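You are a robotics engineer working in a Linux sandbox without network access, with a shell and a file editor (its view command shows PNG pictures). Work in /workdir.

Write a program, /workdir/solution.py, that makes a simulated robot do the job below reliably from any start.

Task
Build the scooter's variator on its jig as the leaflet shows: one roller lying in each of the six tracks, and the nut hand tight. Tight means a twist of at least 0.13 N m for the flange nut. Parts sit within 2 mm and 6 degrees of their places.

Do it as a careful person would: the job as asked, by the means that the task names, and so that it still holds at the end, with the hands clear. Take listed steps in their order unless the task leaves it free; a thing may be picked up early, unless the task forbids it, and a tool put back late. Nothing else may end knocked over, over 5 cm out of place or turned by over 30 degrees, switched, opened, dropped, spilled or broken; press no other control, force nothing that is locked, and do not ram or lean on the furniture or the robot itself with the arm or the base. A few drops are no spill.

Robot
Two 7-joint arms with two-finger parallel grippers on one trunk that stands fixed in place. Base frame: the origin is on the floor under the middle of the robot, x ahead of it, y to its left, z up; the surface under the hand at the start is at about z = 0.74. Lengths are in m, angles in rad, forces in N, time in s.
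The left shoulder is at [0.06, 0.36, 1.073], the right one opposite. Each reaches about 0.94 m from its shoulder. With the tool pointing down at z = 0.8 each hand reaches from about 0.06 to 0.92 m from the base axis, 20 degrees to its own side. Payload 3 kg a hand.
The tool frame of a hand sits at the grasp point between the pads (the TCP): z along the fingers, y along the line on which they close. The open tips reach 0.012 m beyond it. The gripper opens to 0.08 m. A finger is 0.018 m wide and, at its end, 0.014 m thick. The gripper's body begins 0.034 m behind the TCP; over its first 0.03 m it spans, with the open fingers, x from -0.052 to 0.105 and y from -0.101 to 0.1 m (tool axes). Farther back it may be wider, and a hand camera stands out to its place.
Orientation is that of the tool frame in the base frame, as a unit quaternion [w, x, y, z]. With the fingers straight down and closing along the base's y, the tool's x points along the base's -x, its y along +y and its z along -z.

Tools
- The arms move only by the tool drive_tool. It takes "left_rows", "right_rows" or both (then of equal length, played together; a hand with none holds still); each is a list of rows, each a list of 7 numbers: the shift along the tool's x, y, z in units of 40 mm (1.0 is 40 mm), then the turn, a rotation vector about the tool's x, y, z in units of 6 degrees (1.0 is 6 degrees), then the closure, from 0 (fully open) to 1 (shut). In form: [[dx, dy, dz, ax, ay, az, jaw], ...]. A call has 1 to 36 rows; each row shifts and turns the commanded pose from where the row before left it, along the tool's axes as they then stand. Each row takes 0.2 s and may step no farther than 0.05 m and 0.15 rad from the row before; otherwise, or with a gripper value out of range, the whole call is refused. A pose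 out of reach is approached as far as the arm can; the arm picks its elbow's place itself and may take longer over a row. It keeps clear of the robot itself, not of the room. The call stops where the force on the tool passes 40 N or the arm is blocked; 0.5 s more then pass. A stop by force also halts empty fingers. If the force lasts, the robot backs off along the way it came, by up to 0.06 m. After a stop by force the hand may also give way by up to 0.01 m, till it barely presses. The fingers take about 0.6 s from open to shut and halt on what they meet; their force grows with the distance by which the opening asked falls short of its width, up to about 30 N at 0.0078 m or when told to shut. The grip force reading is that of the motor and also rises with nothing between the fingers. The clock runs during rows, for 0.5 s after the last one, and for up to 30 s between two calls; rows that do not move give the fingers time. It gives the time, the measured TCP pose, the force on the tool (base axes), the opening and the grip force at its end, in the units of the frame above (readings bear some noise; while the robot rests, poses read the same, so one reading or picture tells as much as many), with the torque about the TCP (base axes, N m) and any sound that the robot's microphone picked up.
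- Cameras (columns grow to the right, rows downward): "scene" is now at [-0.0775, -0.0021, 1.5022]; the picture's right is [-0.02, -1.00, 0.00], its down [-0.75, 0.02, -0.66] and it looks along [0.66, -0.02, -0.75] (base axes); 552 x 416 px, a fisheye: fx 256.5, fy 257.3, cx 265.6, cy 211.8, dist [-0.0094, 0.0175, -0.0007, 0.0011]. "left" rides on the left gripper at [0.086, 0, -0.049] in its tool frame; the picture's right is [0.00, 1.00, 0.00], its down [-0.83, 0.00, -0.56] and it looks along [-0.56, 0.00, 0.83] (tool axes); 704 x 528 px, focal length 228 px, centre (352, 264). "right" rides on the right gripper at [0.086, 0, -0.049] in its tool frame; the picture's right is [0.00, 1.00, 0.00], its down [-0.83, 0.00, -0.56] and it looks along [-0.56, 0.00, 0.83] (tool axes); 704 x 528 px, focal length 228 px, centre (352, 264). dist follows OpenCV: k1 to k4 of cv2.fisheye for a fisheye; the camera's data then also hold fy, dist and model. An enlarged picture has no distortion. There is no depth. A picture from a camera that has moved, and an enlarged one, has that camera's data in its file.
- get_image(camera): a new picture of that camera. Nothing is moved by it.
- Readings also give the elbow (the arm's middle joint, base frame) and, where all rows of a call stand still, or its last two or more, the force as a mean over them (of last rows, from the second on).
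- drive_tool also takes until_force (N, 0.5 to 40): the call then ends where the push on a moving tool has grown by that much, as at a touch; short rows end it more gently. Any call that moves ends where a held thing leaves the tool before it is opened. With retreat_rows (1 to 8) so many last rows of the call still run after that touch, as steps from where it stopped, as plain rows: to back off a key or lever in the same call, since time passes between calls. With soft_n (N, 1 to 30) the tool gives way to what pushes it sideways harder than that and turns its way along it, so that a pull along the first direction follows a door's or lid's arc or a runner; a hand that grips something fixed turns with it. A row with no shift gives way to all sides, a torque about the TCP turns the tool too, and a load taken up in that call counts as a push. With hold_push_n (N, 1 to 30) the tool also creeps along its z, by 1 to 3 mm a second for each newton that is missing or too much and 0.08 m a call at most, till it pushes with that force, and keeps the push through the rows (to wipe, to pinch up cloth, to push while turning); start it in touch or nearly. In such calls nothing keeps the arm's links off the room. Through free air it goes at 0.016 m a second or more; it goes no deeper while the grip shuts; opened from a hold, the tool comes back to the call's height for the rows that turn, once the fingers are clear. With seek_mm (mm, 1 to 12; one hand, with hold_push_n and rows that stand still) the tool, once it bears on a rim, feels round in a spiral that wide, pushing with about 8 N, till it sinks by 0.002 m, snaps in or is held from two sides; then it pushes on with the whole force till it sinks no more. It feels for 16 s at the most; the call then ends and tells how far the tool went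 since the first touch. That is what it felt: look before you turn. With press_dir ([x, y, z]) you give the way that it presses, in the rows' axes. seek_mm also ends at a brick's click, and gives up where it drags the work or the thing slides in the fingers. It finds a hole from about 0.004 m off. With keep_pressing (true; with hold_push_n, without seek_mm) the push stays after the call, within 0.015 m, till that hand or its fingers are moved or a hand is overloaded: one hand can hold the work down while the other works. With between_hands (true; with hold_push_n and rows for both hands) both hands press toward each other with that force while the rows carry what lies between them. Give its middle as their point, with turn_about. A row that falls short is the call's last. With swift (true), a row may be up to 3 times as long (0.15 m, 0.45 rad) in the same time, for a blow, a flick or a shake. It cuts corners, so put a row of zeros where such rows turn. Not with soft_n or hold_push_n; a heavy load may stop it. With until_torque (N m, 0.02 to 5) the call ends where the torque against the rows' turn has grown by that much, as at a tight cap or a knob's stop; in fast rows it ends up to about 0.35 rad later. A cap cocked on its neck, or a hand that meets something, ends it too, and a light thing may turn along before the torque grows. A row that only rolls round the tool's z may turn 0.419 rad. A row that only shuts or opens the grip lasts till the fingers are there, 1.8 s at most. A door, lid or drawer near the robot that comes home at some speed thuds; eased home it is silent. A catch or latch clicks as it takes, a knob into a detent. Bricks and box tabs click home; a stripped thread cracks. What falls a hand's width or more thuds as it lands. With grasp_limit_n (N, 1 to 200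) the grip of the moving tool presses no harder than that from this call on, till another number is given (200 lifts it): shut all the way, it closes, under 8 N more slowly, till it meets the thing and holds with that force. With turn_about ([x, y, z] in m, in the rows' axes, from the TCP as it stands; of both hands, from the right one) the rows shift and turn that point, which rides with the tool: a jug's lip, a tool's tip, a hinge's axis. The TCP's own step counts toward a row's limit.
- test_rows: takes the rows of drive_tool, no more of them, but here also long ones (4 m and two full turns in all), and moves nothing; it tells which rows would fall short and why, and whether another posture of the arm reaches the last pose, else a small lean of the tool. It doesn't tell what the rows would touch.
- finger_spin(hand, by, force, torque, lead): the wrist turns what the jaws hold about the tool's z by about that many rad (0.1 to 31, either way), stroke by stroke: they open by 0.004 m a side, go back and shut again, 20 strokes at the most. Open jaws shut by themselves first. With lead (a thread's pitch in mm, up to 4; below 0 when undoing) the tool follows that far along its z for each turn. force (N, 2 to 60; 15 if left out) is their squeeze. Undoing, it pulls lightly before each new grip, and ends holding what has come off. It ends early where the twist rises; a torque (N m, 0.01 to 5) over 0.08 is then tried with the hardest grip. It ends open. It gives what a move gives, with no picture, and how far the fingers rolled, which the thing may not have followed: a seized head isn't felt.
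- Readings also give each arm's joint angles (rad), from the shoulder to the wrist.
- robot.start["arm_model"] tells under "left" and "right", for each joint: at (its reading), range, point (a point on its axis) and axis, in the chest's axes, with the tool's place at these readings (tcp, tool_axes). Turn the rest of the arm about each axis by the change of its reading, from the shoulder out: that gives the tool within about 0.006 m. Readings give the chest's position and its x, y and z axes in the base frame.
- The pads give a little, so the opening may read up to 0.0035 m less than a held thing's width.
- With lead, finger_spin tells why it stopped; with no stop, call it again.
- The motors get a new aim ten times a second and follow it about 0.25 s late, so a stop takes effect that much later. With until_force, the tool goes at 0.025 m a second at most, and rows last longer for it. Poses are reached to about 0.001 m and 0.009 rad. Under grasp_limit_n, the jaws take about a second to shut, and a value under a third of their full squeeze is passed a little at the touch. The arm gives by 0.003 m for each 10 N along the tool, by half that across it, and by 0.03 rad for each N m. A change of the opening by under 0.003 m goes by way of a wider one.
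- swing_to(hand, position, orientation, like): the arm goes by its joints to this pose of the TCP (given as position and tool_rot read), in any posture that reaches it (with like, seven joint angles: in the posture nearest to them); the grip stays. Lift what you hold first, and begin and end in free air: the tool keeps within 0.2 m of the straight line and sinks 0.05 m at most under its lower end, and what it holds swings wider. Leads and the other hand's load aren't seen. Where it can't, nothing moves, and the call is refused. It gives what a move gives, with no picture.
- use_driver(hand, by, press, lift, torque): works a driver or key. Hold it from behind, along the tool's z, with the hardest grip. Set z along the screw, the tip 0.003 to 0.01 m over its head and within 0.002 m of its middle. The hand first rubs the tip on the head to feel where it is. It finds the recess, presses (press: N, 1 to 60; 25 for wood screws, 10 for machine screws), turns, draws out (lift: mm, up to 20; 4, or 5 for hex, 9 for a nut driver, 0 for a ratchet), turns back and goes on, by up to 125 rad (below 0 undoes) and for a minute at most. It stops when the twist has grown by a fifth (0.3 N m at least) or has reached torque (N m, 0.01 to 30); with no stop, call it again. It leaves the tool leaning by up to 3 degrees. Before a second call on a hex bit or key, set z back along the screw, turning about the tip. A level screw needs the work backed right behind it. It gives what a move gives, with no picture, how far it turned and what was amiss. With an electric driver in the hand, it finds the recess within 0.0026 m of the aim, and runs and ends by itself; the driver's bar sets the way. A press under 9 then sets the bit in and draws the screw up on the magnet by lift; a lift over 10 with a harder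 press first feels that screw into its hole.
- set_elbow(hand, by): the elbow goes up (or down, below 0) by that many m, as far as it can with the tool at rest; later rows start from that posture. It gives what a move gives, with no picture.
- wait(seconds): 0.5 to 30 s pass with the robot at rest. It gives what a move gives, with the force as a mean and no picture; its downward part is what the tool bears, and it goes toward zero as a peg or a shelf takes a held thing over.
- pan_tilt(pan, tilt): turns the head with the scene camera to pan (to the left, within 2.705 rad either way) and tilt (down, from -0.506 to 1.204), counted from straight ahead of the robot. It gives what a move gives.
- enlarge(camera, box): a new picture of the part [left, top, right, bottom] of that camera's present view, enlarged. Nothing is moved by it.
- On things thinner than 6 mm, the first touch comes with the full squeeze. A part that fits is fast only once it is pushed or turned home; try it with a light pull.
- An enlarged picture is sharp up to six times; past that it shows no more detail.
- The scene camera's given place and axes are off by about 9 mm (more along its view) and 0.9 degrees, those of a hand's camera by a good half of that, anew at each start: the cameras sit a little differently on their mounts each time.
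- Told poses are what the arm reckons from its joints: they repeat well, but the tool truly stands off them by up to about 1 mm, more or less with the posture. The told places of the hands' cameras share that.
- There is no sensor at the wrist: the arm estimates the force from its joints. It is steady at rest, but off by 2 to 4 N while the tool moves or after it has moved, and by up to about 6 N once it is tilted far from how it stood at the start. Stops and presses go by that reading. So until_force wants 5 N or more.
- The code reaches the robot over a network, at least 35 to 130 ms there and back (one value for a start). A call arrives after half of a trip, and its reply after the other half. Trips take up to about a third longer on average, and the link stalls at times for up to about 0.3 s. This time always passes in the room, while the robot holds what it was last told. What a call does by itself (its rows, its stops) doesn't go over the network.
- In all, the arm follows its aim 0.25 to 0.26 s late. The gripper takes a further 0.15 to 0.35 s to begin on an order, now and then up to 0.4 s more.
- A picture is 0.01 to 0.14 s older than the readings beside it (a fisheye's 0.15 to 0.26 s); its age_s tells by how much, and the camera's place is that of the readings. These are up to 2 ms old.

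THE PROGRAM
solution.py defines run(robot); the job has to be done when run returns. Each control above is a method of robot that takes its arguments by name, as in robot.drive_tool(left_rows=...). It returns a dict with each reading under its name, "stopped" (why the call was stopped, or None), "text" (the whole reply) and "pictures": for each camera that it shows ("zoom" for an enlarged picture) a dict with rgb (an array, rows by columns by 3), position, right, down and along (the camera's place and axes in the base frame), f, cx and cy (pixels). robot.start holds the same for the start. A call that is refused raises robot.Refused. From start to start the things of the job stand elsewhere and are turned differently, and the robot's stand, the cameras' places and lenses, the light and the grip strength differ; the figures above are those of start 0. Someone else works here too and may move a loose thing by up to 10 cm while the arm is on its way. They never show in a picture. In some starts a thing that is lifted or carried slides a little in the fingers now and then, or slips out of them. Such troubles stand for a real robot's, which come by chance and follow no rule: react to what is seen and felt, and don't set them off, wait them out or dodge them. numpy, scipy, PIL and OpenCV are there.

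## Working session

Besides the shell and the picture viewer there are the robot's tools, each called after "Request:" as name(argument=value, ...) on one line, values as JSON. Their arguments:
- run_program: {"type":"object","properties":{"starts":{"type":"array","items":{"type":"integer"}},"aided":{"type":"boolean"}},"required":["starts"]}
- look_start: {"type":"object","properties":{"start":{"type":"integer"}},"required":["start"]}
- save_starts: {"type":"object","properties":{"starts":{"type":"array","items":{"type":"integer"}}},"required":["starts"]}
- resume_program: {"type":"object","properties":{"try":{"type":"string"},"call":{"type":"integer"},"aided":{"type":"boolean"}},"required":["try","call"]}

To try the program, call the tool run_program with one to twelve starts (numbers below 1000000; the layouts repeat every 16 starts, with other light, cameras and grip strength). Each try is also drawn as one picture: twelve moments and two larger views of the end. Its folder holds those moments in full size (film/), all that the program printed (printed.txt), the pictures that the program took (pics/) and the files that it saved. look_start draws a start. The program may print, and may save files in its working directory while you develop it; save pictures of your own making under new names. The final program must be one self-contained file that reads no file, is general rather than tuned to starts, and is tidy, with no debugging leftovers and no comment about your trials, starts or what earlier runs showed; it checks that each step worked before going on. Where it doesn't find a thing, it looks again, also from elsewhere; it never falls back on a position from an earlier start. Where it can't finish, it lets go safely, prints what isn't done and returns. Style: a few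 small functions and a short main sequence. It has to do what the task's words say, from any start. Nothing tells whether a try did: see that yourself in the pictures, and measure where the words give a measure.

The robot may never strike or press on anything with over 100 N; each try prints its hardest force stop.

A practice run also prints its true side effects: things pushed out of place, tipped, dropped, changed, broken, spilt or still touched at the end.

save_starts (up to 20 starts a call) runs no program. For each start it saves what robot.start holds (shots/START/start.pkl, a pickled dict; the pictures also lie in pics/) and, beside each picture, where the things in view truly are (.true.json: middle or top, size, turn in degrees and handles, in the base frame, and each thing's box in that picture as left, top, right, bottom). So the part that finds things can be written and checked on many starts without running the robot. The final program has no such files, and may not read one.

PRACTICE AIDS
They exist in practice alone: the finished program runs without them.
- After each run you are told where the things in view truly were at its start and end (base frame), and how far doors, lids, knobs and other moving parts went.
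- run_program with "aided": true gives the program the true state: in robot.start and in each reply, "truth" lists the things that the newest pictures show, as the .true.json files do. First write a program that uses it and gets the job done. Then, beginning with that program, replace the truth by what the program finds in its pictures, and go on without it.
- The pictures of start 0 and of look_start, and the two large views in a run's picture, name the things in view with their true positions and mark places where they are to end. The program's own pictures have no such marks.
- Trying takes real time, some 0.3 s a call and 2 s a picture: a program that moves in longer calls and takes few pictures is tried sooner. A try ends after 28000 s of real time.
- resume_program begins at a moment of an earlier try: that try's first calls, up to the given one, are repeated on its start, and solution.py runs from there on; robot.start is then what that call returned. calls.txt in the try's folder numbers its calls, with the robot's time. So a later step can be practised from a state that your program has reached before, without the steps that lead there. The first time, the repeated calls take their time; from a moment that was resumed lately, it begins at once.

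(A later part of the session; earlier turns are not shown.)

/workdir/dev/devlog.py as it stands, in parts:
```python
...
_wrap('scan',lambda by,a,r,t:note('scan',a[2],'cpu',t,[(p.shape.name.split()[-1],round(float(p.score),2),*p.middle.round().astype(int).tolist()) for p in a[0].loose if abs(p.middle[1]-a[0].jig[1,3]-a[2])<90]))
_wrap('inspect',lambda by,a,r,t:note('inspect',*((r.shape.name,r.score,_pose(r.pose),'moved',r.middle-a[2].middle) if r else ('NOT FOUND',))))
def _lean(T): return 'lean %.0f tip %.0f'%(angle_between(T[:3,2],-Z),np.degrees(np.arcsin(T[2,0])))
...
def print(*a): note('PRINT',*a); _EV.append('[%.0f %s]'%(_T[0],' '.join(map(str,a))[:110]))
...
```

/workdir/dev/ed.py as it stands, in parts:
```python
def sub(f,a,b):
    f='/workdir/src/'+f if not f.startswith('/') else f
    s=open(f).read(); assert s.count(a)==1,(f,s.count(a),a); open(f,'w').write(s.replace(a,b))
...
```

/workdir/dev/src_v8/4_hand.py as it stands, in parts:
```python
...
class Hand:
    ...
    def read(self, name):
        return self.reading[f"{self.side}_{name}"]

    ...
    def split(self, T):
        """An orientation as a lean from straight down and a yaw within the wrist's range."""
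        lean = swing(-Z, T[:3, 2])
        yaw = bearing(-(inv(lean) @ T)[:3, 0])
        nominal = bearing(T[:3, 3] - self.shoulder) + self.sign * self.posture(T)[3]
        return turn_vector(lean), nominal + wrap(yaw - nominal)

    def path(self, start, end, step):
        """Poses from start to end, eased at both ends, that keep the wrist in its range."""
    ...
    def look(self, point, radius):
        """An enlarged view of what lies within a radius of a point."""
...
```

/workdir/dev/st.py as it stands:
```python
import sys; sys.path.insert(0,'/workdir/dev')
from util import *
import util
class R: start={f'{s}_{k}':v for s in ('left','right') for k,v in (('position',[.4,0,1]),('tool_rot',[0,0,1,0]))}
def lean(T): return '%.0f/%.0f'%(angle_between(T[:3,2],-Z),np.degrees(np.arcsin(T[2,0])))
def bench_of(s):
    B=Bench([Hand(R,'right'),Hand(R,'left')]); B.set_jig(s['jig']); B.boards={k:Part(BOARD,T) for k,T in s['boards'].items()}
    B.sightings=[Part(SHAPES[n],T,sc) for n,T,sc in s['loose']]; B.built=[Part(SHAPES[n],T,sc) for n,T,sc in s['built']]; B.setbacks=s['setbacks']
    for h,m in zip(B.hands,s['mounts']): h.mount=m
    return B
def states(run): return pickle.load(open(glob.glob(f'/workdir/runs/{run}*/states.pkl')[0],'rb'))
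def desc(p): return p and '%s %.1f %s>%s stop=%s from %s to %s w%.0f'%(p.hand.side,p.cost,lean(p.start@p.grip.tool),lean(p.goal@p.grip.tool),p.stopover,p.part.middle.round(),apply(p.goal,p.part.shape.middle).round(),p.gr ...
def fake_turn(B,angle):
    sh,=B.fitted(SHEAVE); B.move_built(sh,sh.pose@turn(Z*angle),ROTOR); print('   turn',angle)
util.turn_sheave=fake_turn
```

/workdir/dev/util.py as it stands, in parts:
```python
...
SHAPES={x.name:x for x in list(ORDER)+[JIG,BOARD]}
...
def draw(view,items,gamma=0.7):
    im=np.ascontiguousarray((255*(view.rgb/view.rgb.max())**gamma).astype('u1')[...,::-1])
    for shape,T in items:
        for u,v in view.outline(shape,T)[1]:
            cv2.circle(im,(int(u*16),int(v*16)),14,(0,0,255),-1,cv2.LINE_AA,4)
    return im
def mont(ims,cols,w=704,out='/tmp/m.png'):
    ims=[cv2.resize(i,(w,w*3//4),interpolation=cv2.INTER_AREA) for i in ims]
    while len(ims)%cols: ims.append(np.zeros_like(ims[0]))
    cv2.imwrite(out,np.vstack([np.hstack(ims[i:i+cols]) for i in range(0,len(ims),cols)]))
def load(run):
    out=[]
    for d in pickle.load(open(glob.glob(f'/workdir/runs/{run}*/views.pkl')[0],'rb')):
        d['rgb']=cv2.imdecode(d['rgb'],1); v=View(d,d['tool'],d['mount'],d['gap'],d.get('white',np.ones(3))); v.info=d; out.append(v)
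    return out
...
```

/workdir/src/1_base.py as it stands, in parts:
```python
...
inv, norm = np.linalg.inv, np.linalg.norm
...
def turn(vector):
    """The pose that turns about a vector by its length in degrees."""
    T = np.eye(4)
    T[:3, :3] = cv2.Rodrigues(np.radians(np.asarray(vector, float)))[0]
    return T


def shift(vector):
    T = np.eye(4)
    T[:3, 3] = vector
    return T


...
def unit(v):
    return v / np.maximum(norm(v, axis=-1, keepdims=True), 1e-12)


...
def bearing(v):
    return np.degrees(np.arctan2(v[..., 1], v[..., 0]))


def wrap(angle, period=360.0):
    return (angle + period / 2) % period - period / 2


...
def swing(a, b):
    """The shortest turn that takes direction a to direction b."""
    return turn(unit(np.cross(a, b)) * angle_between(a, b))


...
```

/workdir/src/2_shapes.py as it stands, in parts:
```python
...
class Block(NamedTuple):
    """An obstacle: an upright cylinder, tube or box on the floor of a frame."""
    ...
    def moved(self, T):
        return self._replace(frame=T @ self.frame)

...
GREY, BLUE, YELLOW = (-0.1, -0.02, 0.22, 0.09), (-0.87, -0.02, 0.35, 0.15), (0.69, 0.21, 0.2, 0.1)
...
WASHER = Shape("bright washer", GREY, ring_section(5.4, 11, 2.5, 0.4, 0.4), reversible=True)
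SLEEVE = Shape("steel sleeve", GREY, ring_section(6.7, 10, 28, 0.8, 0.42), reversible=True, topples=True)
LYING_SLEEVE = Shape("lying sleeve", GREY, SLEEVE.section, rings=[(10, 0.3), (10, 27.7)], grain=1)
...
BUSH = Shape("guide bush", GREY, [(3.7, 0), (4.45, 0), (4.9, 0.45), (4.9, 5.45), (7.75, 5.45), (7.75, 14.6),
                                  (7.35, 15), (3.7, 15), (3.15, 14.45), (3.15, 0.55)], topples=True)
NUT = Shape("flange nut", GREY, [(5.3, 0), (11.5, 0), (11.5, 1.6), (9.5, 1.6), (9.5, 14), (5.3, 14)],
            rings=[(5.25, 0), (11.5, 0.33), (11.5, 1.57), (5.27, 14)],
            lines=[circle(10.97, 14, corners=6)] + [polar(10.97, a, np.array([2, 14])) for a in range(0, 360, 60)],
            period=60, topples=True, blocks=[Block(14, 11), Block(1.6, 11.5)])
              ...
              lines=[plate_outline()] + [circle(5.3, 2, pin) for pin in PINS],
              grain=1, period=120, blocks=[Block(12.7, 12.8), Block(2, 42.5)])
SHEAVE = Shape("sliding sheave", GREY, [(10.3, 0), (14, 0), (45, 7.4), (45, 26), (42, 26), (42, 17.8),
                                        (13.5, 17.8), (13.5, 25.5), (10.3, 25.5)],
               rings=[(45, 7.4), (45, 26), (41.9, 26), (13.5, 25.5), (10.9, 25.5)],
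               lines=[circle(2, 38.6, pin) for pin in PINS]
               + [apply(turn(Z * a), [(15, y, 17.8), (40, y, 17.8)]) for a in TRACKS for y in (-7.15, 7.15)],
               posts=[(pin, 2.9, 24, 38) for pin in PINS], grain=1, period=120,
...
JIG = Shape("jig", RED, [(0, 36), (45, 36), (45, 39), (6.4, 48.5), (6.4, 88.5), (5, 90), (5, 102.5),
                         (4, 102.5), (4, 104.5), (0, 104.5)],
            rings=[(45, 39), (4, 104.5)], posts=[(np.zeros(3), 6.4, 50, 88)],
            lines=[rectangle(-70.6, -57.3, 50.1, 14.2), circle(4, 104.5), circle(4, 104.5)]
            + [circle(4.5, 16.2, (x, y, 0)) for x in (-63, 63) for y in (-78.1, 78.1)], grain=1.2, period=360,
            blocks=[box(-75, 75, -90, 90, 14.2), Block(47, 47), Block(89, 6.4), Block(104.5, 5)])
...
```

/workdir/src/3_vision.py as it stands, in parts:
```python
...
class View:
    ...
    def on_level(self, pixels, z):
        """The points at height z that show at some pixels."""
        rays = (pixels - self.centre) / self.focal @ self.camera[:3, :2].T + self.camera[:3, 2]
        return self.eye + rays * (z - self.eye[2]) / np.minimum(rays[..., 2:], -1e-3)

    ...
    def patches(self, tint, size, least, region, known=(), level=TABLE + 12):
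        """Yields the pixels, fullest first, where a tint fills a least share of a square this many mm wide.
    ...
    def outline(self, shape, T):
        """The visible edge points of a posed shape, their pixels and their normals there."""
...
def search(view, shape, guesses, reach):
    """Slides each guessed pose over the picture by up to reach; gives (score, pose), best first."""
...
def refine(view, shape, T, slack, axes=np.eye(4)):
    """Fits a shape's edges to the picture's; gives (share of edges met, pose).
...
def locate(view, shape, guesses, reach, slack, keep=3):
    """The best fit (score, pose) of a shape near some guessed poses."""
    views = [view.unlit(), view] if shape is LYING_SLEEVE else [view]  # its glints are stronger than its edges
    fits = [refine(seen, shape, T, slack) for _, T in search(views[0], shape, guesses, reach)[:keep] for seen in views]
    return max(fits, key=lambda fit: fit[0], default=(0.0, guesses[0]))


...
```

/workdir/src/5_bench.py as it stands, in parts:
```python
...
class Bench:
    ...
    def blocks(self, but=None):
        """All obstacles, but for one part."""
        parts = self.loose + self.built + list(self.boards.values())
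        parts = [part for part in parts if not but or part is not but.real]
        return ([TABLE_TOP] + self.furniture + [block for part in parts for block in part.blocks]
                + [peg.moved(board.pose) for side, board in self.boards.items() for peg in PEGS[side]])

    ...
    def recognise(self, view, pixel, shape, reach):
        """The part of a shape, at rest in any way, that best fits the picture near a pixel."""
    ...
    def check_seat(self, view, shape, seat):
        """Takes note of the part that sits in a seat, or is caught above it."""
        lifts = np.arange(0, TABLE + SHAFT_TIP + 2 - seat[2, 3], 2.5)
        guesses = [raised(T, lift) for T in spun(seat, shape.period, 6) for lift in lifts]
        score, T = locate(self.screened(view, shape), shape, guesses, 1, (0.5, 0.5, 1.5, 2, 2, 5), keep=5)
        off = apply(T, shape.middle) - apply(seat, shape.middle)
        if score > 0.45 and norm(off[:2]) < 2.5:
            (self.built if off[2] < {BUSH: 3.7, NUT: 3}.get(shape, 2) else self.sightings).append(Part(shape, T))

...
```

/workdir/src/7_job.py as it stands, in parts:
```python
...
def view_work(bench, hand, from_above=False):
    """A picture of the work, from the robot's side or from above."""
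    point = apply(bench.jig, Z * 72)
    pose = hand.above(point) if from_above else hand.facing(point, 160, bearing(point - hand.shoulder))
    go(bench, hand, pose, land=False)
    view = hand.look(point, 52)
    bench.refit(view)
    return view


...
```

```bash
cd /workdir && export OMP_NUM_THREADS=1 && cat > /tmp/b.py <<'EOF'
import sys,re,copy; sys.path.insert(0,'/workdir/dev')
from util import *
n=0
for d in sorted(glob.glob('/workdir/runs/04[125]_*')):
    run=d.split('/')[-1]; L=open(d+'/log.txt').read()
    V=load(run)
    m=re.search(r'mount .* jig \[(.*?)\] .* yaw (\S+)',L); p=np.array(m[1].split(),float); p[2]=740; jig=shift(p)@turn(Z*float(m[2]))
    for k,v in enumerate(V):
        f={n:(s,T) for n,s,T in v.info['fits'][:2]}
        if v.info['by']=='view_work' and list(f)==['ramp plate','sliding sheave']:
            out=[]; n+=1
            for blk in (Block(2,42.5),Block(5,42.5,frame=shift(Z*-3))):
                v.screens=[b.moved(jig) for b in JIG.blocks[1:]]+[b.moved(f['ramp plate'][1]) for b in (Block(12.7,12.8),blk)]
                out.append(locate(v,SHEAVE,[f['sliding sheave'][1]@turn(Z*a) for a in (-4,0,4)],1,(0.5,0.5,0.3,0.3,0.3,3)))
            ys=[wrap(bearing(T[:3,0])-bearing(f['ramp plate'][1][:3,0]),120) for T in (f['sliding sheave'][1],out[0][1],out[1][1])]
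            if np.ptp(ys)>.5 or np.abs(ys).max()>4.6: print(run,k,np.round(ys,1),round(out[0][0],2),round(out[1][0],2),len(v.outline(SHEAVE,out[1][1])[0]))
print(n)
EOF
time python3 /tmp/b.py
```

```text
041_start129 109 [2.4 9.5 9.5] 0.67 0.68 207
041_start133 87 [-0.9 -2.1 -2.1] 0.65 0.65 210
041_start136 80 [5.  4.8 4.8] 0.76 0.77 201
041_start137 87 [-4.6 -0.2 -0.2] 0.76 0.76 158
041_start138 92 [-2.8  0.1  0.1] 0.7 0.7 195
041_start139 83 [-3.4 -0.6 -0.6] 0.66 0.67 197
042_start156 93 [-0.3 -0.5  8.7] 0.72 0.72 197
042_start159 88 [-3.1 -1.1 -1.1] 0.7 0.7 203
045_start179 89 [-7.4 -7.4 -7.4] 0.69 0.69 195
045_start180 94 [5.2 5.3 5.3] 0.62 0.58 160
045_start185 120 [-4.   0.2  0.2] 0.82 0.82 158
045_start186 92 [-4.2  0.1  0.1] 0.78 0.78 158
141
real	0m41.761s
user	0m40.461s
sys	0m1.331s
```

```bash
cd /workdir && export OMP_NUM_THREADS=1 && python3 - <<'EOF'
import sys; sys.path.insert(0,'/workdir/dev')
from ed import *
sub('2_shapes.py','blocks=[Block(12.7, 12.8), Block(2, 42.5)])','blocks=[Block(12.7, 12.8), Block(5, 42.5, frame=shift(Z * -3))])')
sub('7_job.py','    view = hand.look(point, 52)\n','    view = hand.look(point + Z * 6, 57)\n')
sub('5_bench.py','{BUSH: 3.7, NUT: 3}.get(shape, 2)','{BUSH: 3.7, WASHER: 3, NUT: 3}.get(shape, 2)')
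EOF
awk '$1+0>=195 && $1+0<=290' runs/045_start172/log.txt | grep -v -E "travel<(view|scan|insp)|retire|fit regard|find_stray|STATE" | sed -E 's/ Mz .* m-?[0-9]+ / /' | cut -c1-200 | head -30
cat > /tmp/weak.py <<'EOF'
import sys,re; sys.path.insert(0,'/workdir/dev')
from util import *
cases=[]
for d in sorted(glob.glob('/workdir/runs/04[1245]_*')):
    run=d.split('/')[-1]; L=open(d+'/log.txt').read().split('\n')
    for i,l in enumerate(L):
        m=re.search(r'inspect ([a-z ]+) (\S+) \[(.*?)\] ax\[(.*?)\] yaw (\S+) moved \[(.*?)\]',l)
        if m and m[1]!='steel sleeve':
            ax=np.array(m[4].split(),float); p=np.array(m[3].split(),float); mv=np.array(m[6].split(),float)
            mm=re.search(r'look (\d+) \w+ inspect',L[i-1])
            if mm: cases.append((float(m[2]),m[1],run,int(mm[1]),p,ax,float(m[5]),norm(mv)))
        if 'NOT FOUND' in l: print(run,l)
print(len(cases))
sel=sorted(cases,key=lambda c:c[0])[:20]
ims=[]
for s,n,run,k,p,ax,yaw,mv in sel:
    v=load(run)[k]; T=shift(p)@swing(Z,unit(ax+1e-6)); T=T@turn(Z*(yaw-bearing(T[:3,0]))*(ax[2]>.9))
    im=draw(v,[(SHAPES[n],T)]); cv2.putText(im,f'{run} {k} {n[-6:]} {s} {mv:.1f}',(5,26),0,1,(0,255,255),2); ims.append(im)
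mont(ims,5,380)
EOF
python3 /tmp/weak.py
```

```text
 197.4 c104    look 39 right view_work [ 815.15 -159.82  812.  ] 52
 197.4 c104    fit check_seat 39 steel sleeve 0.77 [ 815.28 -159.75  788.79] ax[-0.01 -0.    1.  ] yaw 63.0
 197.4 c104  CHECK steel sleeve True missing 0 [([0.0, 0.0, 62.8], 1.0)] strays []
 197.4 c104  CHOOSE cpu 0.24 ('left', np.float64(10.3), array([779.83, 185.23, 766.51]), True)
 207.0 c108    look 40 left inspect [779.83 185.23 766.51] 70.00
 207.0 c108  inspect sliding sheave 0.85 [780.36 185.36 752.49] ax[-0. -0.  1.] yaw 60.0 moved [ 0.48  0.12 -1.02]
 207.0 c108  PICK sliding sheave left cost 3.25 w 27 lean 0 tip -0 -> lean 0 tip -0 goal [ 674.86 -100.52  740.5 ] ax[0. 0. 1.] yaw -30.0 held [ 0.   0.  18.2] gz 13.5
 208.6 c109      l travel<pick<pick 4 [780.5 184.9 819.4] err [ 0.38 -0.41  0.69] 0.4 gap 33.8 F [ 1.6 -0.1  0.1]  
 210.8 c110      l feel<pick<pick 8 [779.5 185.  784.2] err [-0.74 -0.38  0.49] 0.4 gap 33.8 F [1.4 1.1 0.3]  
 211.9 c111      l set_gap<pick<pick 1 [779.9 185.4 784.5] err [-0.34  0.02  0.79] 0.3 gap 26.6 F [1.9 1.9 0.9]  
 213.3 c112      l move<pick<pick 4 [779.9 185.3 804. ] err [-0.27 -0.04  0.29] 0.4 gap 26.6 F [-0.1  0.4 -2.1]  
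 216.9 c113      l travel<carry<set_down 15 [ 673.5 -100.   798.3] err [-1.21  0.38  0.78] 0.5 gap 26.6 F [ 0.3  0.6 -0.7]  
 216.9 c114    look 41 left regard [ 673.63 -100.21  779.28] 64.50
 216.9 c114    held True [-0.09  0.22 19.03] change [0.1  0.22 0.05] [ 0.33 -0.04  0.11]
 219.1 c115      l feel<set_down<fetch 7 [ 674.1 -100.6  772.1] err [-0.55  0.12  0.54] 0.2 gap 26.6 F [0.  0.5 0. ]  
 220.6 c116      l set_gap<let_go<set_down 1 [ 674.2 -100.6  771.8] err [-0.45  0.12  0.24] 0.2 gap 33.4 F [0.3 0.7 0.9]  
 221.9 c117      l let_go<set_down<fetch 4 [ 674.3 -100.1  816.4] err [-0.35  0.62 -0.16] 0.2 gap 33.4 F [-0.9  0.6  0.2]  
 221.9 c117  CHOOSE cpu 0.02 ('right', np.float64(4.0), array([ 674.86, -100.52,  753.  ]), False)
 232.7 c121    look 42 right inspect [ 674.86 -100.52  753.  ] 70.00
 232.7 c121  inspect sliding sheave 0.60 [ 674.8  -100.05  740.37] ax[-0.  0.  1.] yaw 52.3 moved [-0.06  0.48  0.37]
 232.7 c121  PICK sliding sheave right cost 4.08 w 27 lean 0 tip 0 -> lean 0 tip -0 goal [ 815.15 -159.82  792.  ] ax[0. 0. 1.] yaw 62.3 held [ 0.   0.  18.2] gz 65.0
 234.9 c122      r travel<pick<pick 7 [ 675.1 -100.9  805.5] err [ 0.33 -0.88 -1.12] 0.1 gap 34.6 F [-0.1  0.   1.2]  
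 236.7 c123      r feel<pick<pick 7 [ 675.7 -100.8  790.9] err [ 0.91 -0.77 19.28] 0.4 gap 34.6 F [ 1.8 -0.7  3.3] STOP stopped in row 5 (right hand): the force on the tool changed by as much as was a
 236.7 c123  PRINT Setback: something is in the way of the fingers at the sliding sheave.
 237.7 c124      r set_gap<let_go<clear_hands 1 [ 675.  -100.6  791.4] err [-0.7  0.2  0.5] 0.4 gap 41.4 F [-0.5 -0.6  2.2]  
 239.1 c125      r let_go<clear_hands<recover 4 [ 675.1 -100.5  836. ] err [-0.6  0.3  0.1] 0.4 gap 41.4 F [ 0.  -0.1 -0.6]  
 249.3 c129    look 43 left scan [ 674.86 -101.5   740.  ] 125
 249.3 c130    look 44 left scan [ 824.86 -100.75  740.  ] 125
 249.3 c130  scan 59.02 cpu 0.44 [('sheave', 0.84, 675, -100, 753), ('bush', 0.76, 702, -167, 748)]
 259.4 c134    look 45 right view_work [ 815.15 -159.82  812.  ] 52
041_start130  950.1 c490  inspect NOT FOUND
042_start141  157.4 c88   inspect NOT FOUND
042_start143  638.9 c304  inspect NOT FOUND
042_start149  217.7 c121  inspect NOT FOUND
042_start159  129.7 c80   inspect NOT FOUND
044_start170  195.3 c107  inspect NOT FOUND
045_start179  459.8 c238  inspect NOT FOUND
655
```

View /tmp/m.png

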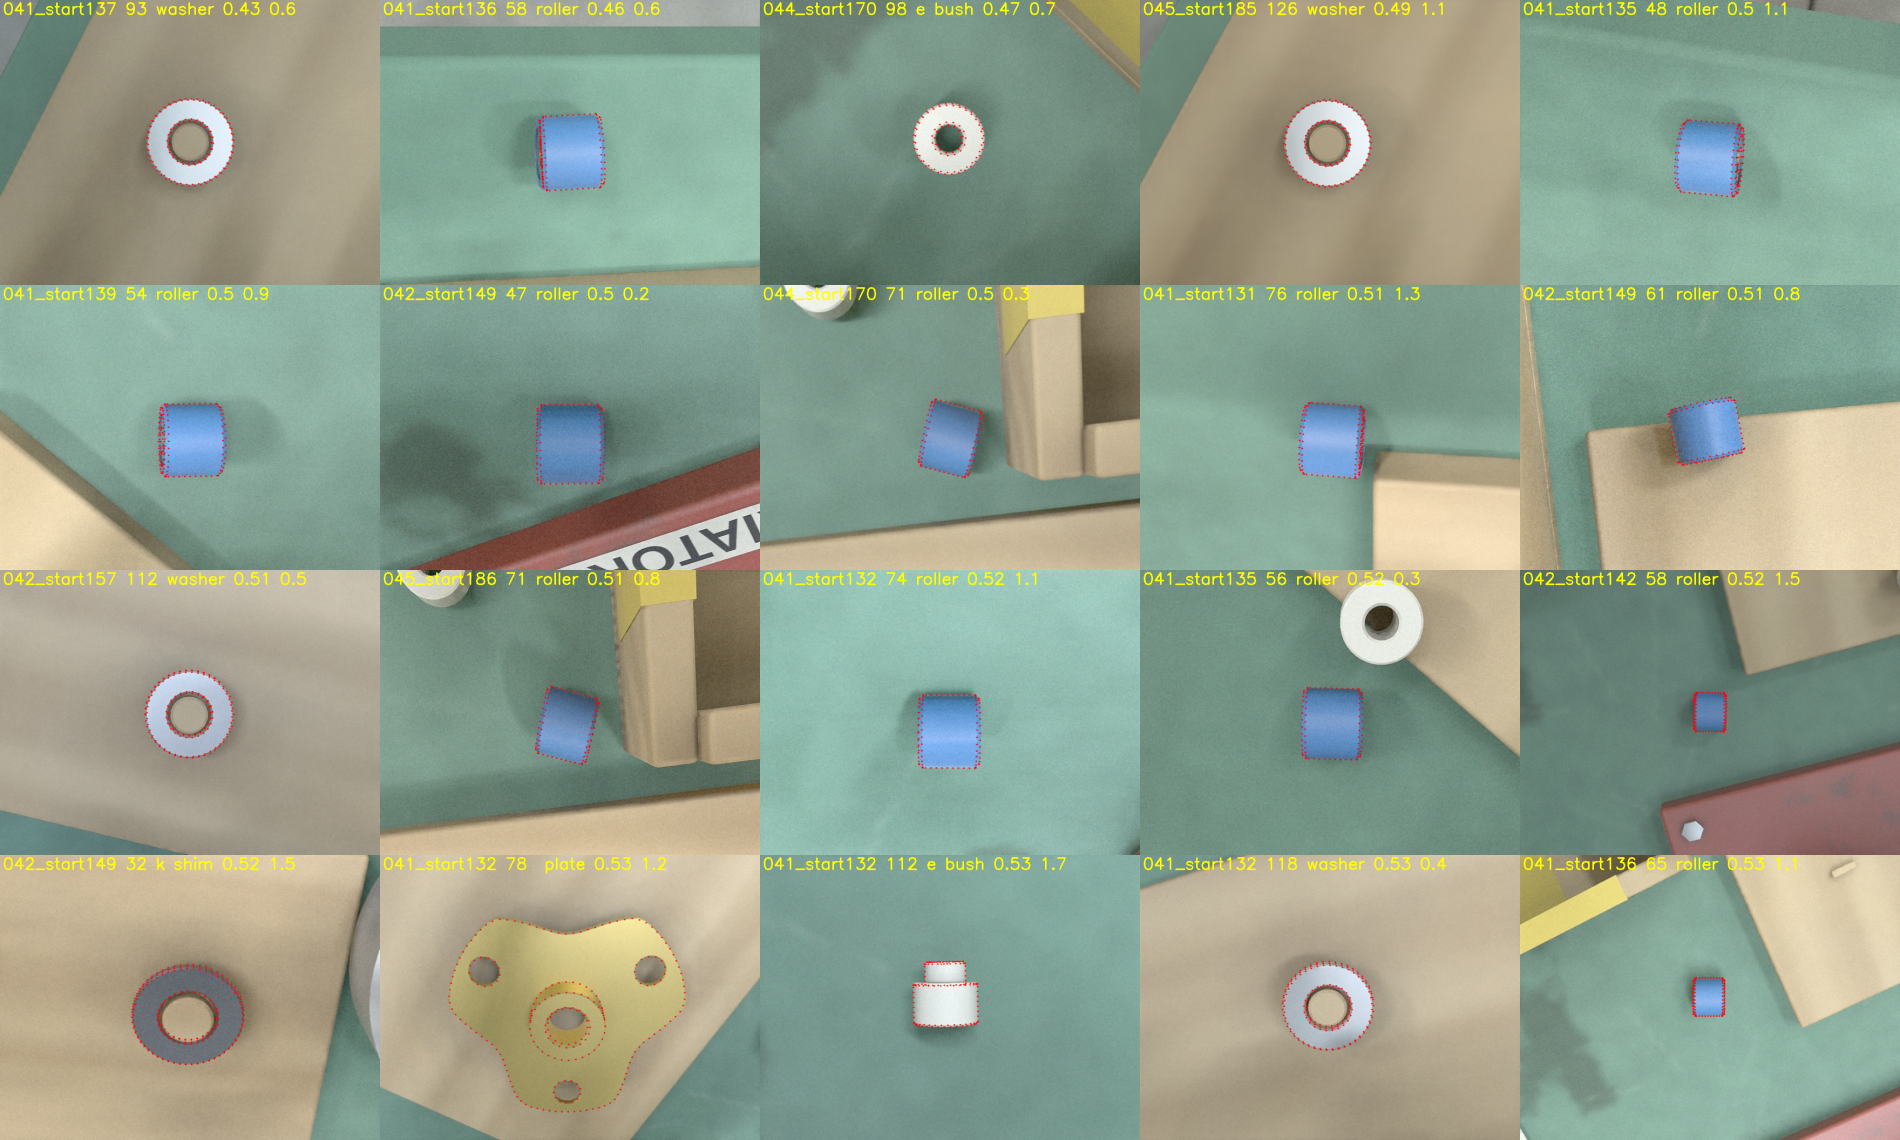

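```bash
cd /workdir && export OMP_NUM_THREADS=1 && grep -h -E "inspect (sliding|ramp)" runs/04[1245]_*/log.txt | awk '{print $4,$6}' | sort | awk '{a[$1]=a[$1]" "$2} END{for(k in a) print k,a[k]}'; cat > /tmp/b.py <<'EOF'
import sys,re,copy; sys.path.insert(0,'/workdir/dev')
from util import *
from st import *
v=load('045_start172')[42]; B=bench_of(states('045_start172')[3])
px=next(v.patches(GREY,70,.3,B.open_ground)); h=12.5
pt=v.on_level(px,740+13)-Z*13; print(pt)
G=[shift(pt)@T for T in SHEAVE.rests[0]]
for s,T in search(v,SHEAVE,G,22):
    s2,T2=refine(v,SHEAVE,T,(5,5,6,6,6,10)); print('%.3f'%s,T[:3,3],'%.1f'%bearing(T[:3,0]),'-> %.2f'%s2,T2[:3,3],'%.1f'%bearing(T2[:3,0]))
p=B.recognise(v,px,SHEAVE,22); v.screens=[]
mont([draw(v,[(SHEAVE,p.pose)])],1)
EOF
python3 /tmp/b.py
```

```text
ramp  0.53 0.58 0.63 0.63 0.63 0.65 0.65 0.65 0.66 0.66 0.66 0.67 0.67 0.67 0.67 0.68 0.69 0.69 0.70 0.70 0.70 0.70 0.71 0.71 0.71 0.72 0.72 0.74 0.74 0.74 0.74 0.74 0.74 0.75 0.75 0.75 0.76 0.77 0.77
sliding  0.60 0.70 0.73 0.75 0.76 0.76 0.78 0.79 0.79 0.79 0.81 0.81 0.81 0.82 0.82 0.82 0.82 0.82 0.83 0.83 0.83 0.83 0.83 0.83 0.83 0.83 0.84 0.84 0.84 0.84 0.84 0.84 0.85 0.85 0.85 0.85 0.85 0.85 0.86 0.86 0.86 0.86 0.86 0.86 0.86 0.86 0.86 0.86 0.86 0.87 0.87 0.87 0.87 0.87 0.89
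[ 672.53 -101.56  740.  ]
0.362 [675.46 -99.89 740.  ] 113.3 -> 0.60 [ 674.81 -100.04  740.36] 112.3
0.350 [675.46 -99.89 740.  ] 53.3 -> 0.60 [ 674.8  -100.05  740.37] 52.3
0.345 [675.46 -99.89 740.  ] 6.7 -> 0.59 [ 674.81 -100.04  740.36] 7.8
0.344 [675.46 -99.89 740.  ] 0.0 -> 0.59 [ 674.81 -100.05  740.37] -7.6
0.342 [675.46 -99.89 740.  ] 73.3 -> 0.58 [ 674.81 -100.04  740.36] 71.9
0.338 [675.46 -99.89 740.  ] 33.3 -> 0.75 [ 674.79 -100.04  740.34] 30.3
0.336 [675.46 -99.89 740.  ] 93.3 -> 0.82 [ 674.79 -100.04  740.33] 90.3
0.332 [675.46 -99.89 740.  ] 40.0 -> 0.75 [ 674.79 -100.04  740.34] 30.3
0.330 [675.46 -99.89 740.  ] 46.7 -> 0.60 [ 674.8  -100.05  740.37] 52.3
0.328 [675.46 -99.89 740.  ] 13.3 -> 0.59 [ 674.8  -100.04  740.37] 8.2
0.328 [675.46 -99.89 740.  ] 26.7 -> 0.75 [ 674.79 -100.04  740.34] 30.3
0.328 [675.46 -99.89 740.  ] 66.7 -> 0.59 [ 674.81 -100.04  740.36] 67.9
0.328 [675.46 -99.89 740.  ] 100.0 -> 0.82 [ 674.79 -100.04  740.33] 90.3
0.328 [675.46 -99.89 740.  ] 80.0 -> 0.82 [ 674.79 -100.04  740.33] 90.3
0.325 [675.46 -99.89 740.  ] 86.7 -> 0.82 [ 674.79 -100.04  740.33] 90.3
0.323 [675.46 -99.89 740.  ] 106.7 -> 0.59 [ 674.81 -100.04  740.35] 109.0
0.321 [675.46 -99.89 740.  ] 60.0 -> 0.58 [ 674.81 -100.04  740.36] 56.7
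0.311 [675.46 -99.89 740.  ] 20.0 -> 0.75 [ 674.79 -100.04  740.34] 30.3
```

View /tmp/m.png

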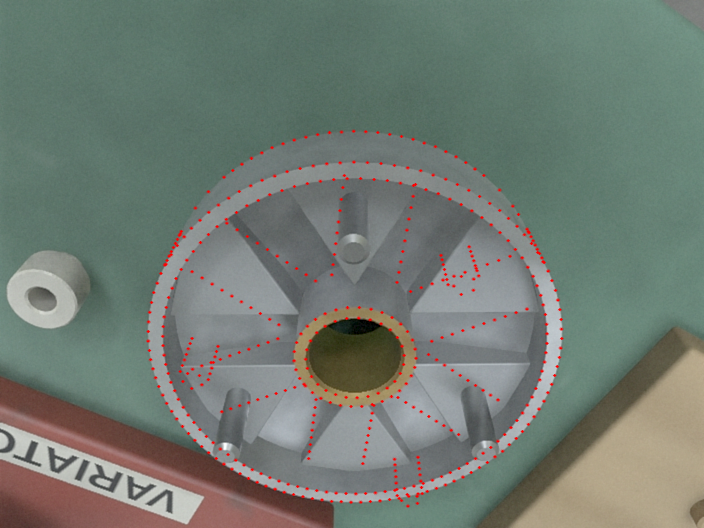

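```bash
cd /workdir && wc -l src/*.py && grep -n "def recognise" -A60 src/5_bench.py
```

```text
   99 src/1_base.py
  173 src/2_shapes.py
  210 src/3_vision.py
  226 src/4_hand.py
  249 src/5_bench.py
  246 src/6_plan.py
  437 src/7_job.py
   50 src/8_main.py
 1690 total
161:    def recognise(self, view, pixel, shape, reach):
162-        """The part of a shape, at rest in any way, that best fits the picture near a pixel."""
163-        sag = 6 if shape.period == 120 else 0.7
164-        floors = {(0, 0), (JIG.blocks[0].top, 0), (BOARD.height, 0), (BOARD.height, STANDS.get(shape, 0))}
165-        fits = [(0.0, np.eye(4))]
166-        for rests, (lift, stand) in itertools.product(shape.rests, floors):
167-            lying, height = abs(rests[0][2, 2]) < 0.5, apply(rests[0], shape.middle)[2]
168-            tilt, model = 5 if lying else sag, LYING_SLEEVE if lying and shape is SLEEVE else shape
169-            point = view.on_level(pixel, TABLE + lift + stand + height) - Z * height
170-            if self.overhang(point, lift) < 6:
171-                view.screens = [slab for slab in self.slabs if not lift and slab.distance(point + Z) < 25]
172-                score, T = locate(view, model, [shift(point) @ T for T in rests], reach, (5, 5, sag, tilt, tilt, 10))
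173-                fits.append((score * (0.75 if self.overhang(apply(T, shape.middle), lift) > 2 * sag else 1), T))
174-        score, T = max(fits, key=lambda fit: fit[0])
175-        return Part(shape, on_its_side(T), score)
176-
177-    def find_board(self, view, side):
178-        for pixel in itertools.islice(view.patches(WOOD, 200, 0.5, self.open_ground), 1):
179-            point = view.on_level(pixel, TABLE + 12) - Z * 12
180-            guesses = [shift(point + X * x) @ T for T in BOARD.rests[0] for x in (-20, 20)]
181-            score, T = locate(view, BOARD, guesses, 45, (9, 9, 0.3, 0.1, 0.1, 3))
182-            if score > 0.5:
183-                self.boards[side] = Part(BOARD, T @ turn(Z * 180 * (T[0, 0] < 0)), score)
184-
185-    def find_parts(self, view):
186-        """Takes note of the loose parts in a picture."""
187-        known = [apply(self.jig, WORK)] + [part.hull for part in self.loose if part.score > 0.7]
188-        for shapes in ([SHEAVE], [PLATE], [ROLLER], [BUSH, NUT, SLEEVE, SHIM, WASHER]):
189-            size, least, reach = (70, 0.3, 22) if shapes[0].period == 120 else (15, 0.15, 9)
190-            shapes = [shape for shape in shapes if self.missing(shape)]
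191-            for pixel in view.patches(shapes[0].tint, size, least, self.open_ground, known) if shapes else ():
192-                parts = [self.recognise(view, pixel, shape, reach) for shape in shapes]
193-                parts = [part for part in parts if part.score > (0.3 if part.shape is ROLLER else 0.42)]
194-                known += [part.hull for part in sorted(parts, key=lambda part: part.score)[-1:]]
195-                self.sightings += [part for part in parts if self.open_ground(part.middle * (1, 1, 0) + Z * 750)
196-                                   and view.shows(part.middle + circle(14, 0)).all()]
197-
198-    def refit(self, view):
199-        """Corrects the poses of the plate and the sheave, which turn freely, by a picture of the work."""
200-        shapes = [shape for shape in (PLATE, SHEAVE) if self.fitted(shape)][:1 + bool(self.missing(BUSH))]
201-        for shape, play, riders in zip(shapes, (28, 4), (ROTOR, ON_SHEAVE)):
202-            part, lead = self.fitted(shape)[0], self.fitted(shapes[0])[0]
203-            yaw = wrap(bearing(lead.pose[:3, 0]) - bearing(part.pose[:3, 0]), 120)
204-            guesses = [part.pose @ turn(Z * (yaw + a)) for a in range(-play, play + 1, 4)]
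205-            score, T = locate(self.screened(view, shape), shape, guesses, 1, (0.5, 0.5, 0.3, 0.3, 0.3, 3))
206-            if score > 0.45:
207-                self.move_built(part, T, riders)
208-
209-    def check_seat(self, view, shape, seat):
210-        """Takes note of the part that sits in a seat, or is caught above it."""
211-        lifts = np.arange(0, TABLE + SHAFT_TIP + 2 - seat[2, 3], 2.5)
212-        guesses = [raised(T, lift) for T in spun(seat, shape.period, 6) for lift in lifts]
213-        score, T = locate(self.screened(view, shape), shape, guesses, 1, (0.5, 0.5, 1.5, 2, 2, 5), keep=5)
214-        off = apply(T, shape.middle) - apply(seat, shape.middle)
215-        if score > 0.45 and norm(off[:2]) < 2.5:
216-            (self.built if off[2] < {BUSH: 3.7, WASHER: 3, NUT: 3}.get(shape, 2) else self.sightings).append(Part(shape, T))
217-
218-    def check_track(self, view, seat):
219-        """Takes note of whether a roller lies in a track, if the track is in sight."""
220-        back = apply(seat, lattice((-3, 0, 3), [7.7], (3, 5, 8, 10)))
221-        seen = self.screened(view, ROLLER).sees(back)
```

```bash
cd /workdir && cat src/3_vision.py; cat /tmp/b.py
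```

```text
# -------------------------------------------------------------------- vision

class View:
    """A picture of a hand camera, with the poses of the camera and the tool."""

    def __init__(self, picture, tool, mount, gap, white):
        self.rgb, self.focal, self.white = picture["rgb"], picture["f"], white
        self.centre = np.array([picture["cx"], picture["cy"]]) - 0.5
        self.tool, self.camera, self.gap = tool, tool @ mount, gap
        self.eye = self.camera[:3, 3]
        self.levels, self.screens = {}, []  # screens: blocks that may hide what is looked for

    def unlit(self):
        """The same view in its hues alone, without glints and shadows."""
        view, rgb = copy.copy(self), self.rgb + np.float32(4)
        view.rgb, view.levels = 120 * rgb / rgb.mean(axis=2, keepdims=True), self.levels.setdefault("unlit", {})
        return view

    def pixels(self, points):
        q = (points - self.eye) @ self.camera[:3, :3]
        return q[..., :2] / np.maximum(q[..., 2:], 1) * self.focal + self.centre

    def on_level(self, pixels, z):
        """The points at height z that show at some pixels."""
        rays = (pixels - self.centre) / self.focal @ self.camera[:3, :2].T + self.camera[:3, 2]
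        return self.eye + rays * (z - self.eye[2]) / np.minimum(rays[..., 2:], -1e-3)

    def scale(self, point):
        """Pixels to the mm at a point."""
        return self.focal / ((point - self.eye) @ self.camera[:3, 2])

    def shows(self, points):
        """Which points are in the picture and not behind the hand."""
        uv = self.pixels(points)
        shown = ((uv > 2) & (uv < np.array(self.rgb.shape[1::-1]) - 3)).all(axis=-1)
        here, eye = apply(inv(self.tool), points), apply(inv(self.tool), self.eye)
        for x in (-9.5, 0, 9.5):
            part = (x - here[..., 0]) / (eye[0] - here[..., 0])
            y, z = np.moveaxis(here + (eye - here) * part[..., None], -1, 0)[1:]
            y = np.abs(y) - self.gap / 2 - np.clip(-7 - z, 0, 17) * 0.6
            shown &= ~((part > 0) & (part < 1) & ((z < -32) | ((z < 12.5) & (y > -0.3) & (y < 15.5))))
        return shown

    def sees(self, points):
        """Which points are shown, and not behind a screen either."""
        sight = points[:, None] + unit(self.eye - points)[:, None] * np.arange(1.5, 60, 2)[:, None]
        return np.all([self.shows(points)] + [block.distance(sight).min(axis=1) > 0 for block in self.screens], axis=0)

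    def colours(self, points):
        uv = self.pixels(points).astype(np.float32)[None]
        return cv2.remap(self.rgb, uv, None, cv2.INTER_LINEAR, borderMode=cv2.BORDER_REPLICATE)[0]

    def tinted(self, colours, tint):
        """Which colours have a tint, by the light that makes the label white."""
        red, green, blue = np.moveaxis(np.log((colours + 1.0) / self.white), -1, 0)
        return np.hypot((red - blue - tint[0]) / tint[2], (green - (red + blue) / 2 - tint[1]) / tint[3]) < 1

    def fills(self, shape, T):
        """How much of a posed shape's girth shows its tint."""
        return self.tinted(self.colours(apply(T, circle(0.88 * shape.radius, shape.height / 2))), shape.tint).mean()

    def patches(self, tint, size, least, region, known=(), level=TABLE + 12):
        """Yields the pixels, fullest first, where a tint fills a least share of a square this many mm wide.

        known: bodies (sets of points) to leave out; the caller may add to them on the way."""
        colours = cv2.resize(self.rgb, None, fx=0.25, fy=0.25, interpolation=cv2.INTER_AREA)
        pixels = np.moveaxis(np.indices(colours.shape[:2])[::-1], 0, -1) * 4 + 1.5
        inside = region(self.on_level(pixels, level)) & region(self.on_level(pixels, level - 10))
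        mask = np.float32(self.tinted(colours, tint) & inside)
        width = int(size * self.scale(self.on_level(pixels.mean(axis=(0, 1)), level - 12)) / 8) * 2 + 1
        for _ in range(12):
            for points in known:
                if self.shows(points).any():
                    cv2.fillConvexPoly(mask, cv2.convexHull(np.int32(self.pixels(points) / 4)), 0)
            fill = cv2.blur(mask, (width, width), borderType=cv2.BORDER_CONSTANT)
            _, most, _, (u, v) = cv2.minMaxLoc(cv2.GaussianBlur(fill, (0, 0), width / 6))
            if most < least:
                return
            yield pixels[v, u]
            cv2.circle(mask, (u, v), width * 3 // 4, 0, -1)

    def level(self, shrink):
        """The picture's slopes at 1 / shrink of its size, their noise, and a map of its
        edges as complex numbers: strength up to 1, and twice the normal's angle."""
        if shrink not in self.levels:
            image = cv2.GaussianBlur(np.sqrt(self.rgb.astype(np.float32) + 4), (0, 0), 0.45 * shrink + 0.5)
            image = cv2.warpAffine(image, np.eye(2, 3) / shrink, (round(image.shape[1] / shrink),
                                                                 round(image.shape[0] / shrink)),
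                                   borderMode=cv2.BORDER_REPLICATE)
            gx, gy = (cv2.Scharr(image, -1, *order) / 32 for order in ((1, 0), (0, 1)))
            double = ((gx + 1j * gy) ** 2).sum(axis=2)
            size = np.sqrt(np.abs(double)).astype(np.float32) + 1e-6
            noise = 2.5 * np.median(size) + 0.02
            crest = (size / cv2.dilate(size, np.ones((3, 3)))) ** 2
            edges = double / (size ** 2 + (1.5 * noise) ** 2) * crest
            self.levels[shrink] = gx, gy, noise, edges.astype(np.complex64)
        return self.levels[shrink]

    def outline(self, shape, T):
        """The visible edge points of a posed shape, their pixels and their normals there."""
        points, directions = shape.edges(apply(inv(T), self.eye))
        world = apply(T, points)
        shown = self.sees(world) if self.screens else self.shows(world)
        uv = self.pixels(world[shown])
        along = unit(self.pixels(apply(T, points[shown] + 0.1 * directions[shown])) - uv)
        return points[shown], uv, along[:, ::-1] * (1, -1)

    def crossings(self, uv, normals, shrink, span):
        """Offsets and strengths of the edges that cross the normals near the pixels."""
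        gx, gy, noise, _ = self.level(shrink)
        steps = np.arange(-span - 1, span + 2)
        at = (uv[:, None] / shrink + normals[:, None] * steps[:, None]).astype(np.float32)
        gx, gy = (cv2.remap(g, at, None, cv2.INTER_LINEAR) for g in (gx, gy))
        nx, ny = normals.T[:, :, None, None]
        across, aside = norm(gx * nx + gy * ny, axis=2), norm(gx * ny - gy * nx, axis=2)[:, 1:-1]
        before, here, after = across[:, :-2], across[:, 1:-1], across[:, 2:]
        peak = (here > before) & (here >= after)
        offsets = steps[1:-1] + peak * (after - before) / (4 * here - 2 * before - 2 * after + 1e-9 + ~peak)
        size = np.maximum(here - 1.5 * aside, 0) ** 2
        return offsets * shrink, peak * size / (size + noise ** 2)


def grain_in(view, shape, T):
    """How far the picture may be shrunk for a search of this shape."""
    return max(1.0, round(2 * view.scale(T[:3, 3]) * shape.grain) / 2)


def search(view, shape, guesses, reach):
    """Slides each guessed pose over the picture by up to reach; gives (score, pose), best first."""
    shrink = grain_in(view, shape, guesses[0])
    span = int(reach * view.scale(guesses[0][:3, 3]) / shrink) + 1
    edges = np.pad(view.level(shrink)[3], span + 1)
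    slides = np.mgrid[-span:span + 1, -span:span + 1].reshape(2, -1)
    found = []
    for T in guesses:
        _, uv, normals = view.outline(shape, T)
        if len(uv) < 12:
            continue
        u, v = np.round(uv / shrink).astype(int).T + span + 1
        met = edges.take((v * edges.shape[1] + u)[:, None] + slides[1] * edges.shape[1] + slides[0])
        scores = ((normals @ (1, -1j)).astype(np.complex64) ** 2 @ met).real / len(uv)
        middle = apply(T, shape.middle)
        slide = view.camera[:3, :2] @ slides[:, scores.argmax()] * shrink / view.scale(middle)
        ray = unit(middle + slide - view.eye)
        found.append((scores.max(), shift(slide - ray * slide[2] / ray[2] if ray[2] < -0.4 else slide) @ T))
    return sorted(found, key=lambda item: -item[0])


def refine(view, shape, T, slack, axes=np.eye(4)):
    """Fits a shape's edges to the picture's; gives (share of edges met, pose).

    slack: how far it is likely to shift along and turn about the given axes."""
    middle = placed(axes, apply(T, shape.middle))
    start = inv(middle) @ T
    slack = np.maximum(np.array(slack, float), 1e-4)
    x, coarse = np.zeros(6), grain_in(view, shape, T)

    def posed(change):
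        return middle @ shift(change[:3]) @ turn(change[3:]) @ start

    for shrink in (coarse, max(1.0, round(coarse) / 2), max(1.0, round(coarse / 2) / 2)):
        points, uv, normals = view.outline(shape, posed(x))
        if len(uv) < 12:
            return 0.0, T
        slopes = np.stack([((view.pixels(apply(posed(x + 0.01 * e), points)) - uv) * normals).sum(1) * 100
                           for e in np.eye(6)], axis=1)
        offsets, strengths = view.crossings(uv, normals, shrink, 6)
        step = np.zeros(6)
        for width in np.geomspace(2.2, 0.7, 8) * shrink:
            votes = strengths * np.exp(-0.5 * ((offsets - (slopes @ step)[:, None]) / width) ** 2)
            total = votes.sum(axis=1) + 1e-9
            weighted = slopes.T * total / (total + 0.3) / (3 * width) ** 2
            step = np.linalg.solve(weighted @ slopes + np.diag(slack ** -2),
                                   weighted @ ((votes * offsets).sum(axis=1) / total) - x / slack ** 2)
        x = x + step
    misses = (offsets - (slopes @ step)[:, None]) / shrink
    return (strengths * np.exp(-0.5 * misses ** 2)).max(axis=1).mean(), posed(x)


def locate(view, shape, guesses, reach, slack, keep=3):
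    """The best fit (score, pose) of a shape near some guessed poses."""
    views = [view.unlit(), view] if shape is LYING_SLEEVE else [view]  # its glints are stronger than its edges
    fits = [refine(seen, shape, T, slack) for _, T in search(views[0], shape, guesses, reach)[:keep] for seen in views]
    return max(fits, key=lambda fit: fit[0], default=(0.0, guesses[0]))


LENS = np.array([[0, -0.8271, -0.5621, 86], [1, 0, 0, 0], [0, -0.5621, 0.8271, -49], [0, 0, 0, 1]])


def fit_mount(views, seen, jig):
    """The camera's pose on the hand, and the jig's, under which all views of the jig agree.

    seen: the jig's pose as fitted in each view."""
    marks = np.vstack([rectangle(-63, 63, 78, 16)[:4], circle(45, 38.7, corners=4)[:4], [Z * 105] * 2])
    local = [apply(inv(view.camera) @ T, marks) for view, T in zip(views, seen)]

    def unpack(x):
        return LENS @ shift(x[:3]) @ turn(x[3:6]), jig @ shift(x[6:9]) @ turn(Z * x[9])

    def errors(x):
        mount, T = unpack(x)
        misses = []
        for view, true in zip(views, local):
            q = apply(inv(view.tool @ mount) @ T, marks)
            misses.append((q[:, :2] / q[:, 2:] - true[:, :2] / true[:, 2:]) * true[:, 2:])
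        return np.ravel(misses)

    return unpack(least_squares(errors, np.zeros(10), loss="soft_l1", f_scale=0.3).x)


import sys,re,copy; sys.path.insert(0,'/workdir/dev')
from util import *
from st import *
v=load('045_start172')[42]; B=bench_of(states('045_start172')[3])
px=next(v.patches(GREY,70,.3,B.open_ground)); h=12.5
pt=v.on_level(px,740+13)-Z*13; print(pt)
G=[shift(pt)@T for T in SHEAVE.rests[0]]
for s,T in search(v,SHEAVE,G,22):
    s2,T2=refine(v,SHEAVE,T,(5,5,6,6,6,10)); print('%.3f'%s,T[:3,3],'%.1f'%bearing(T[:3,0]),'-> %.2f'%s2,T2[:3,3],'%.1f'%bearing(T2[:3,0]))
p=B.recognise(v,px,SHEAVE,22); v.screens=[]
mont([draw(v,[(SHEAVE,p.pose)])],1)
```

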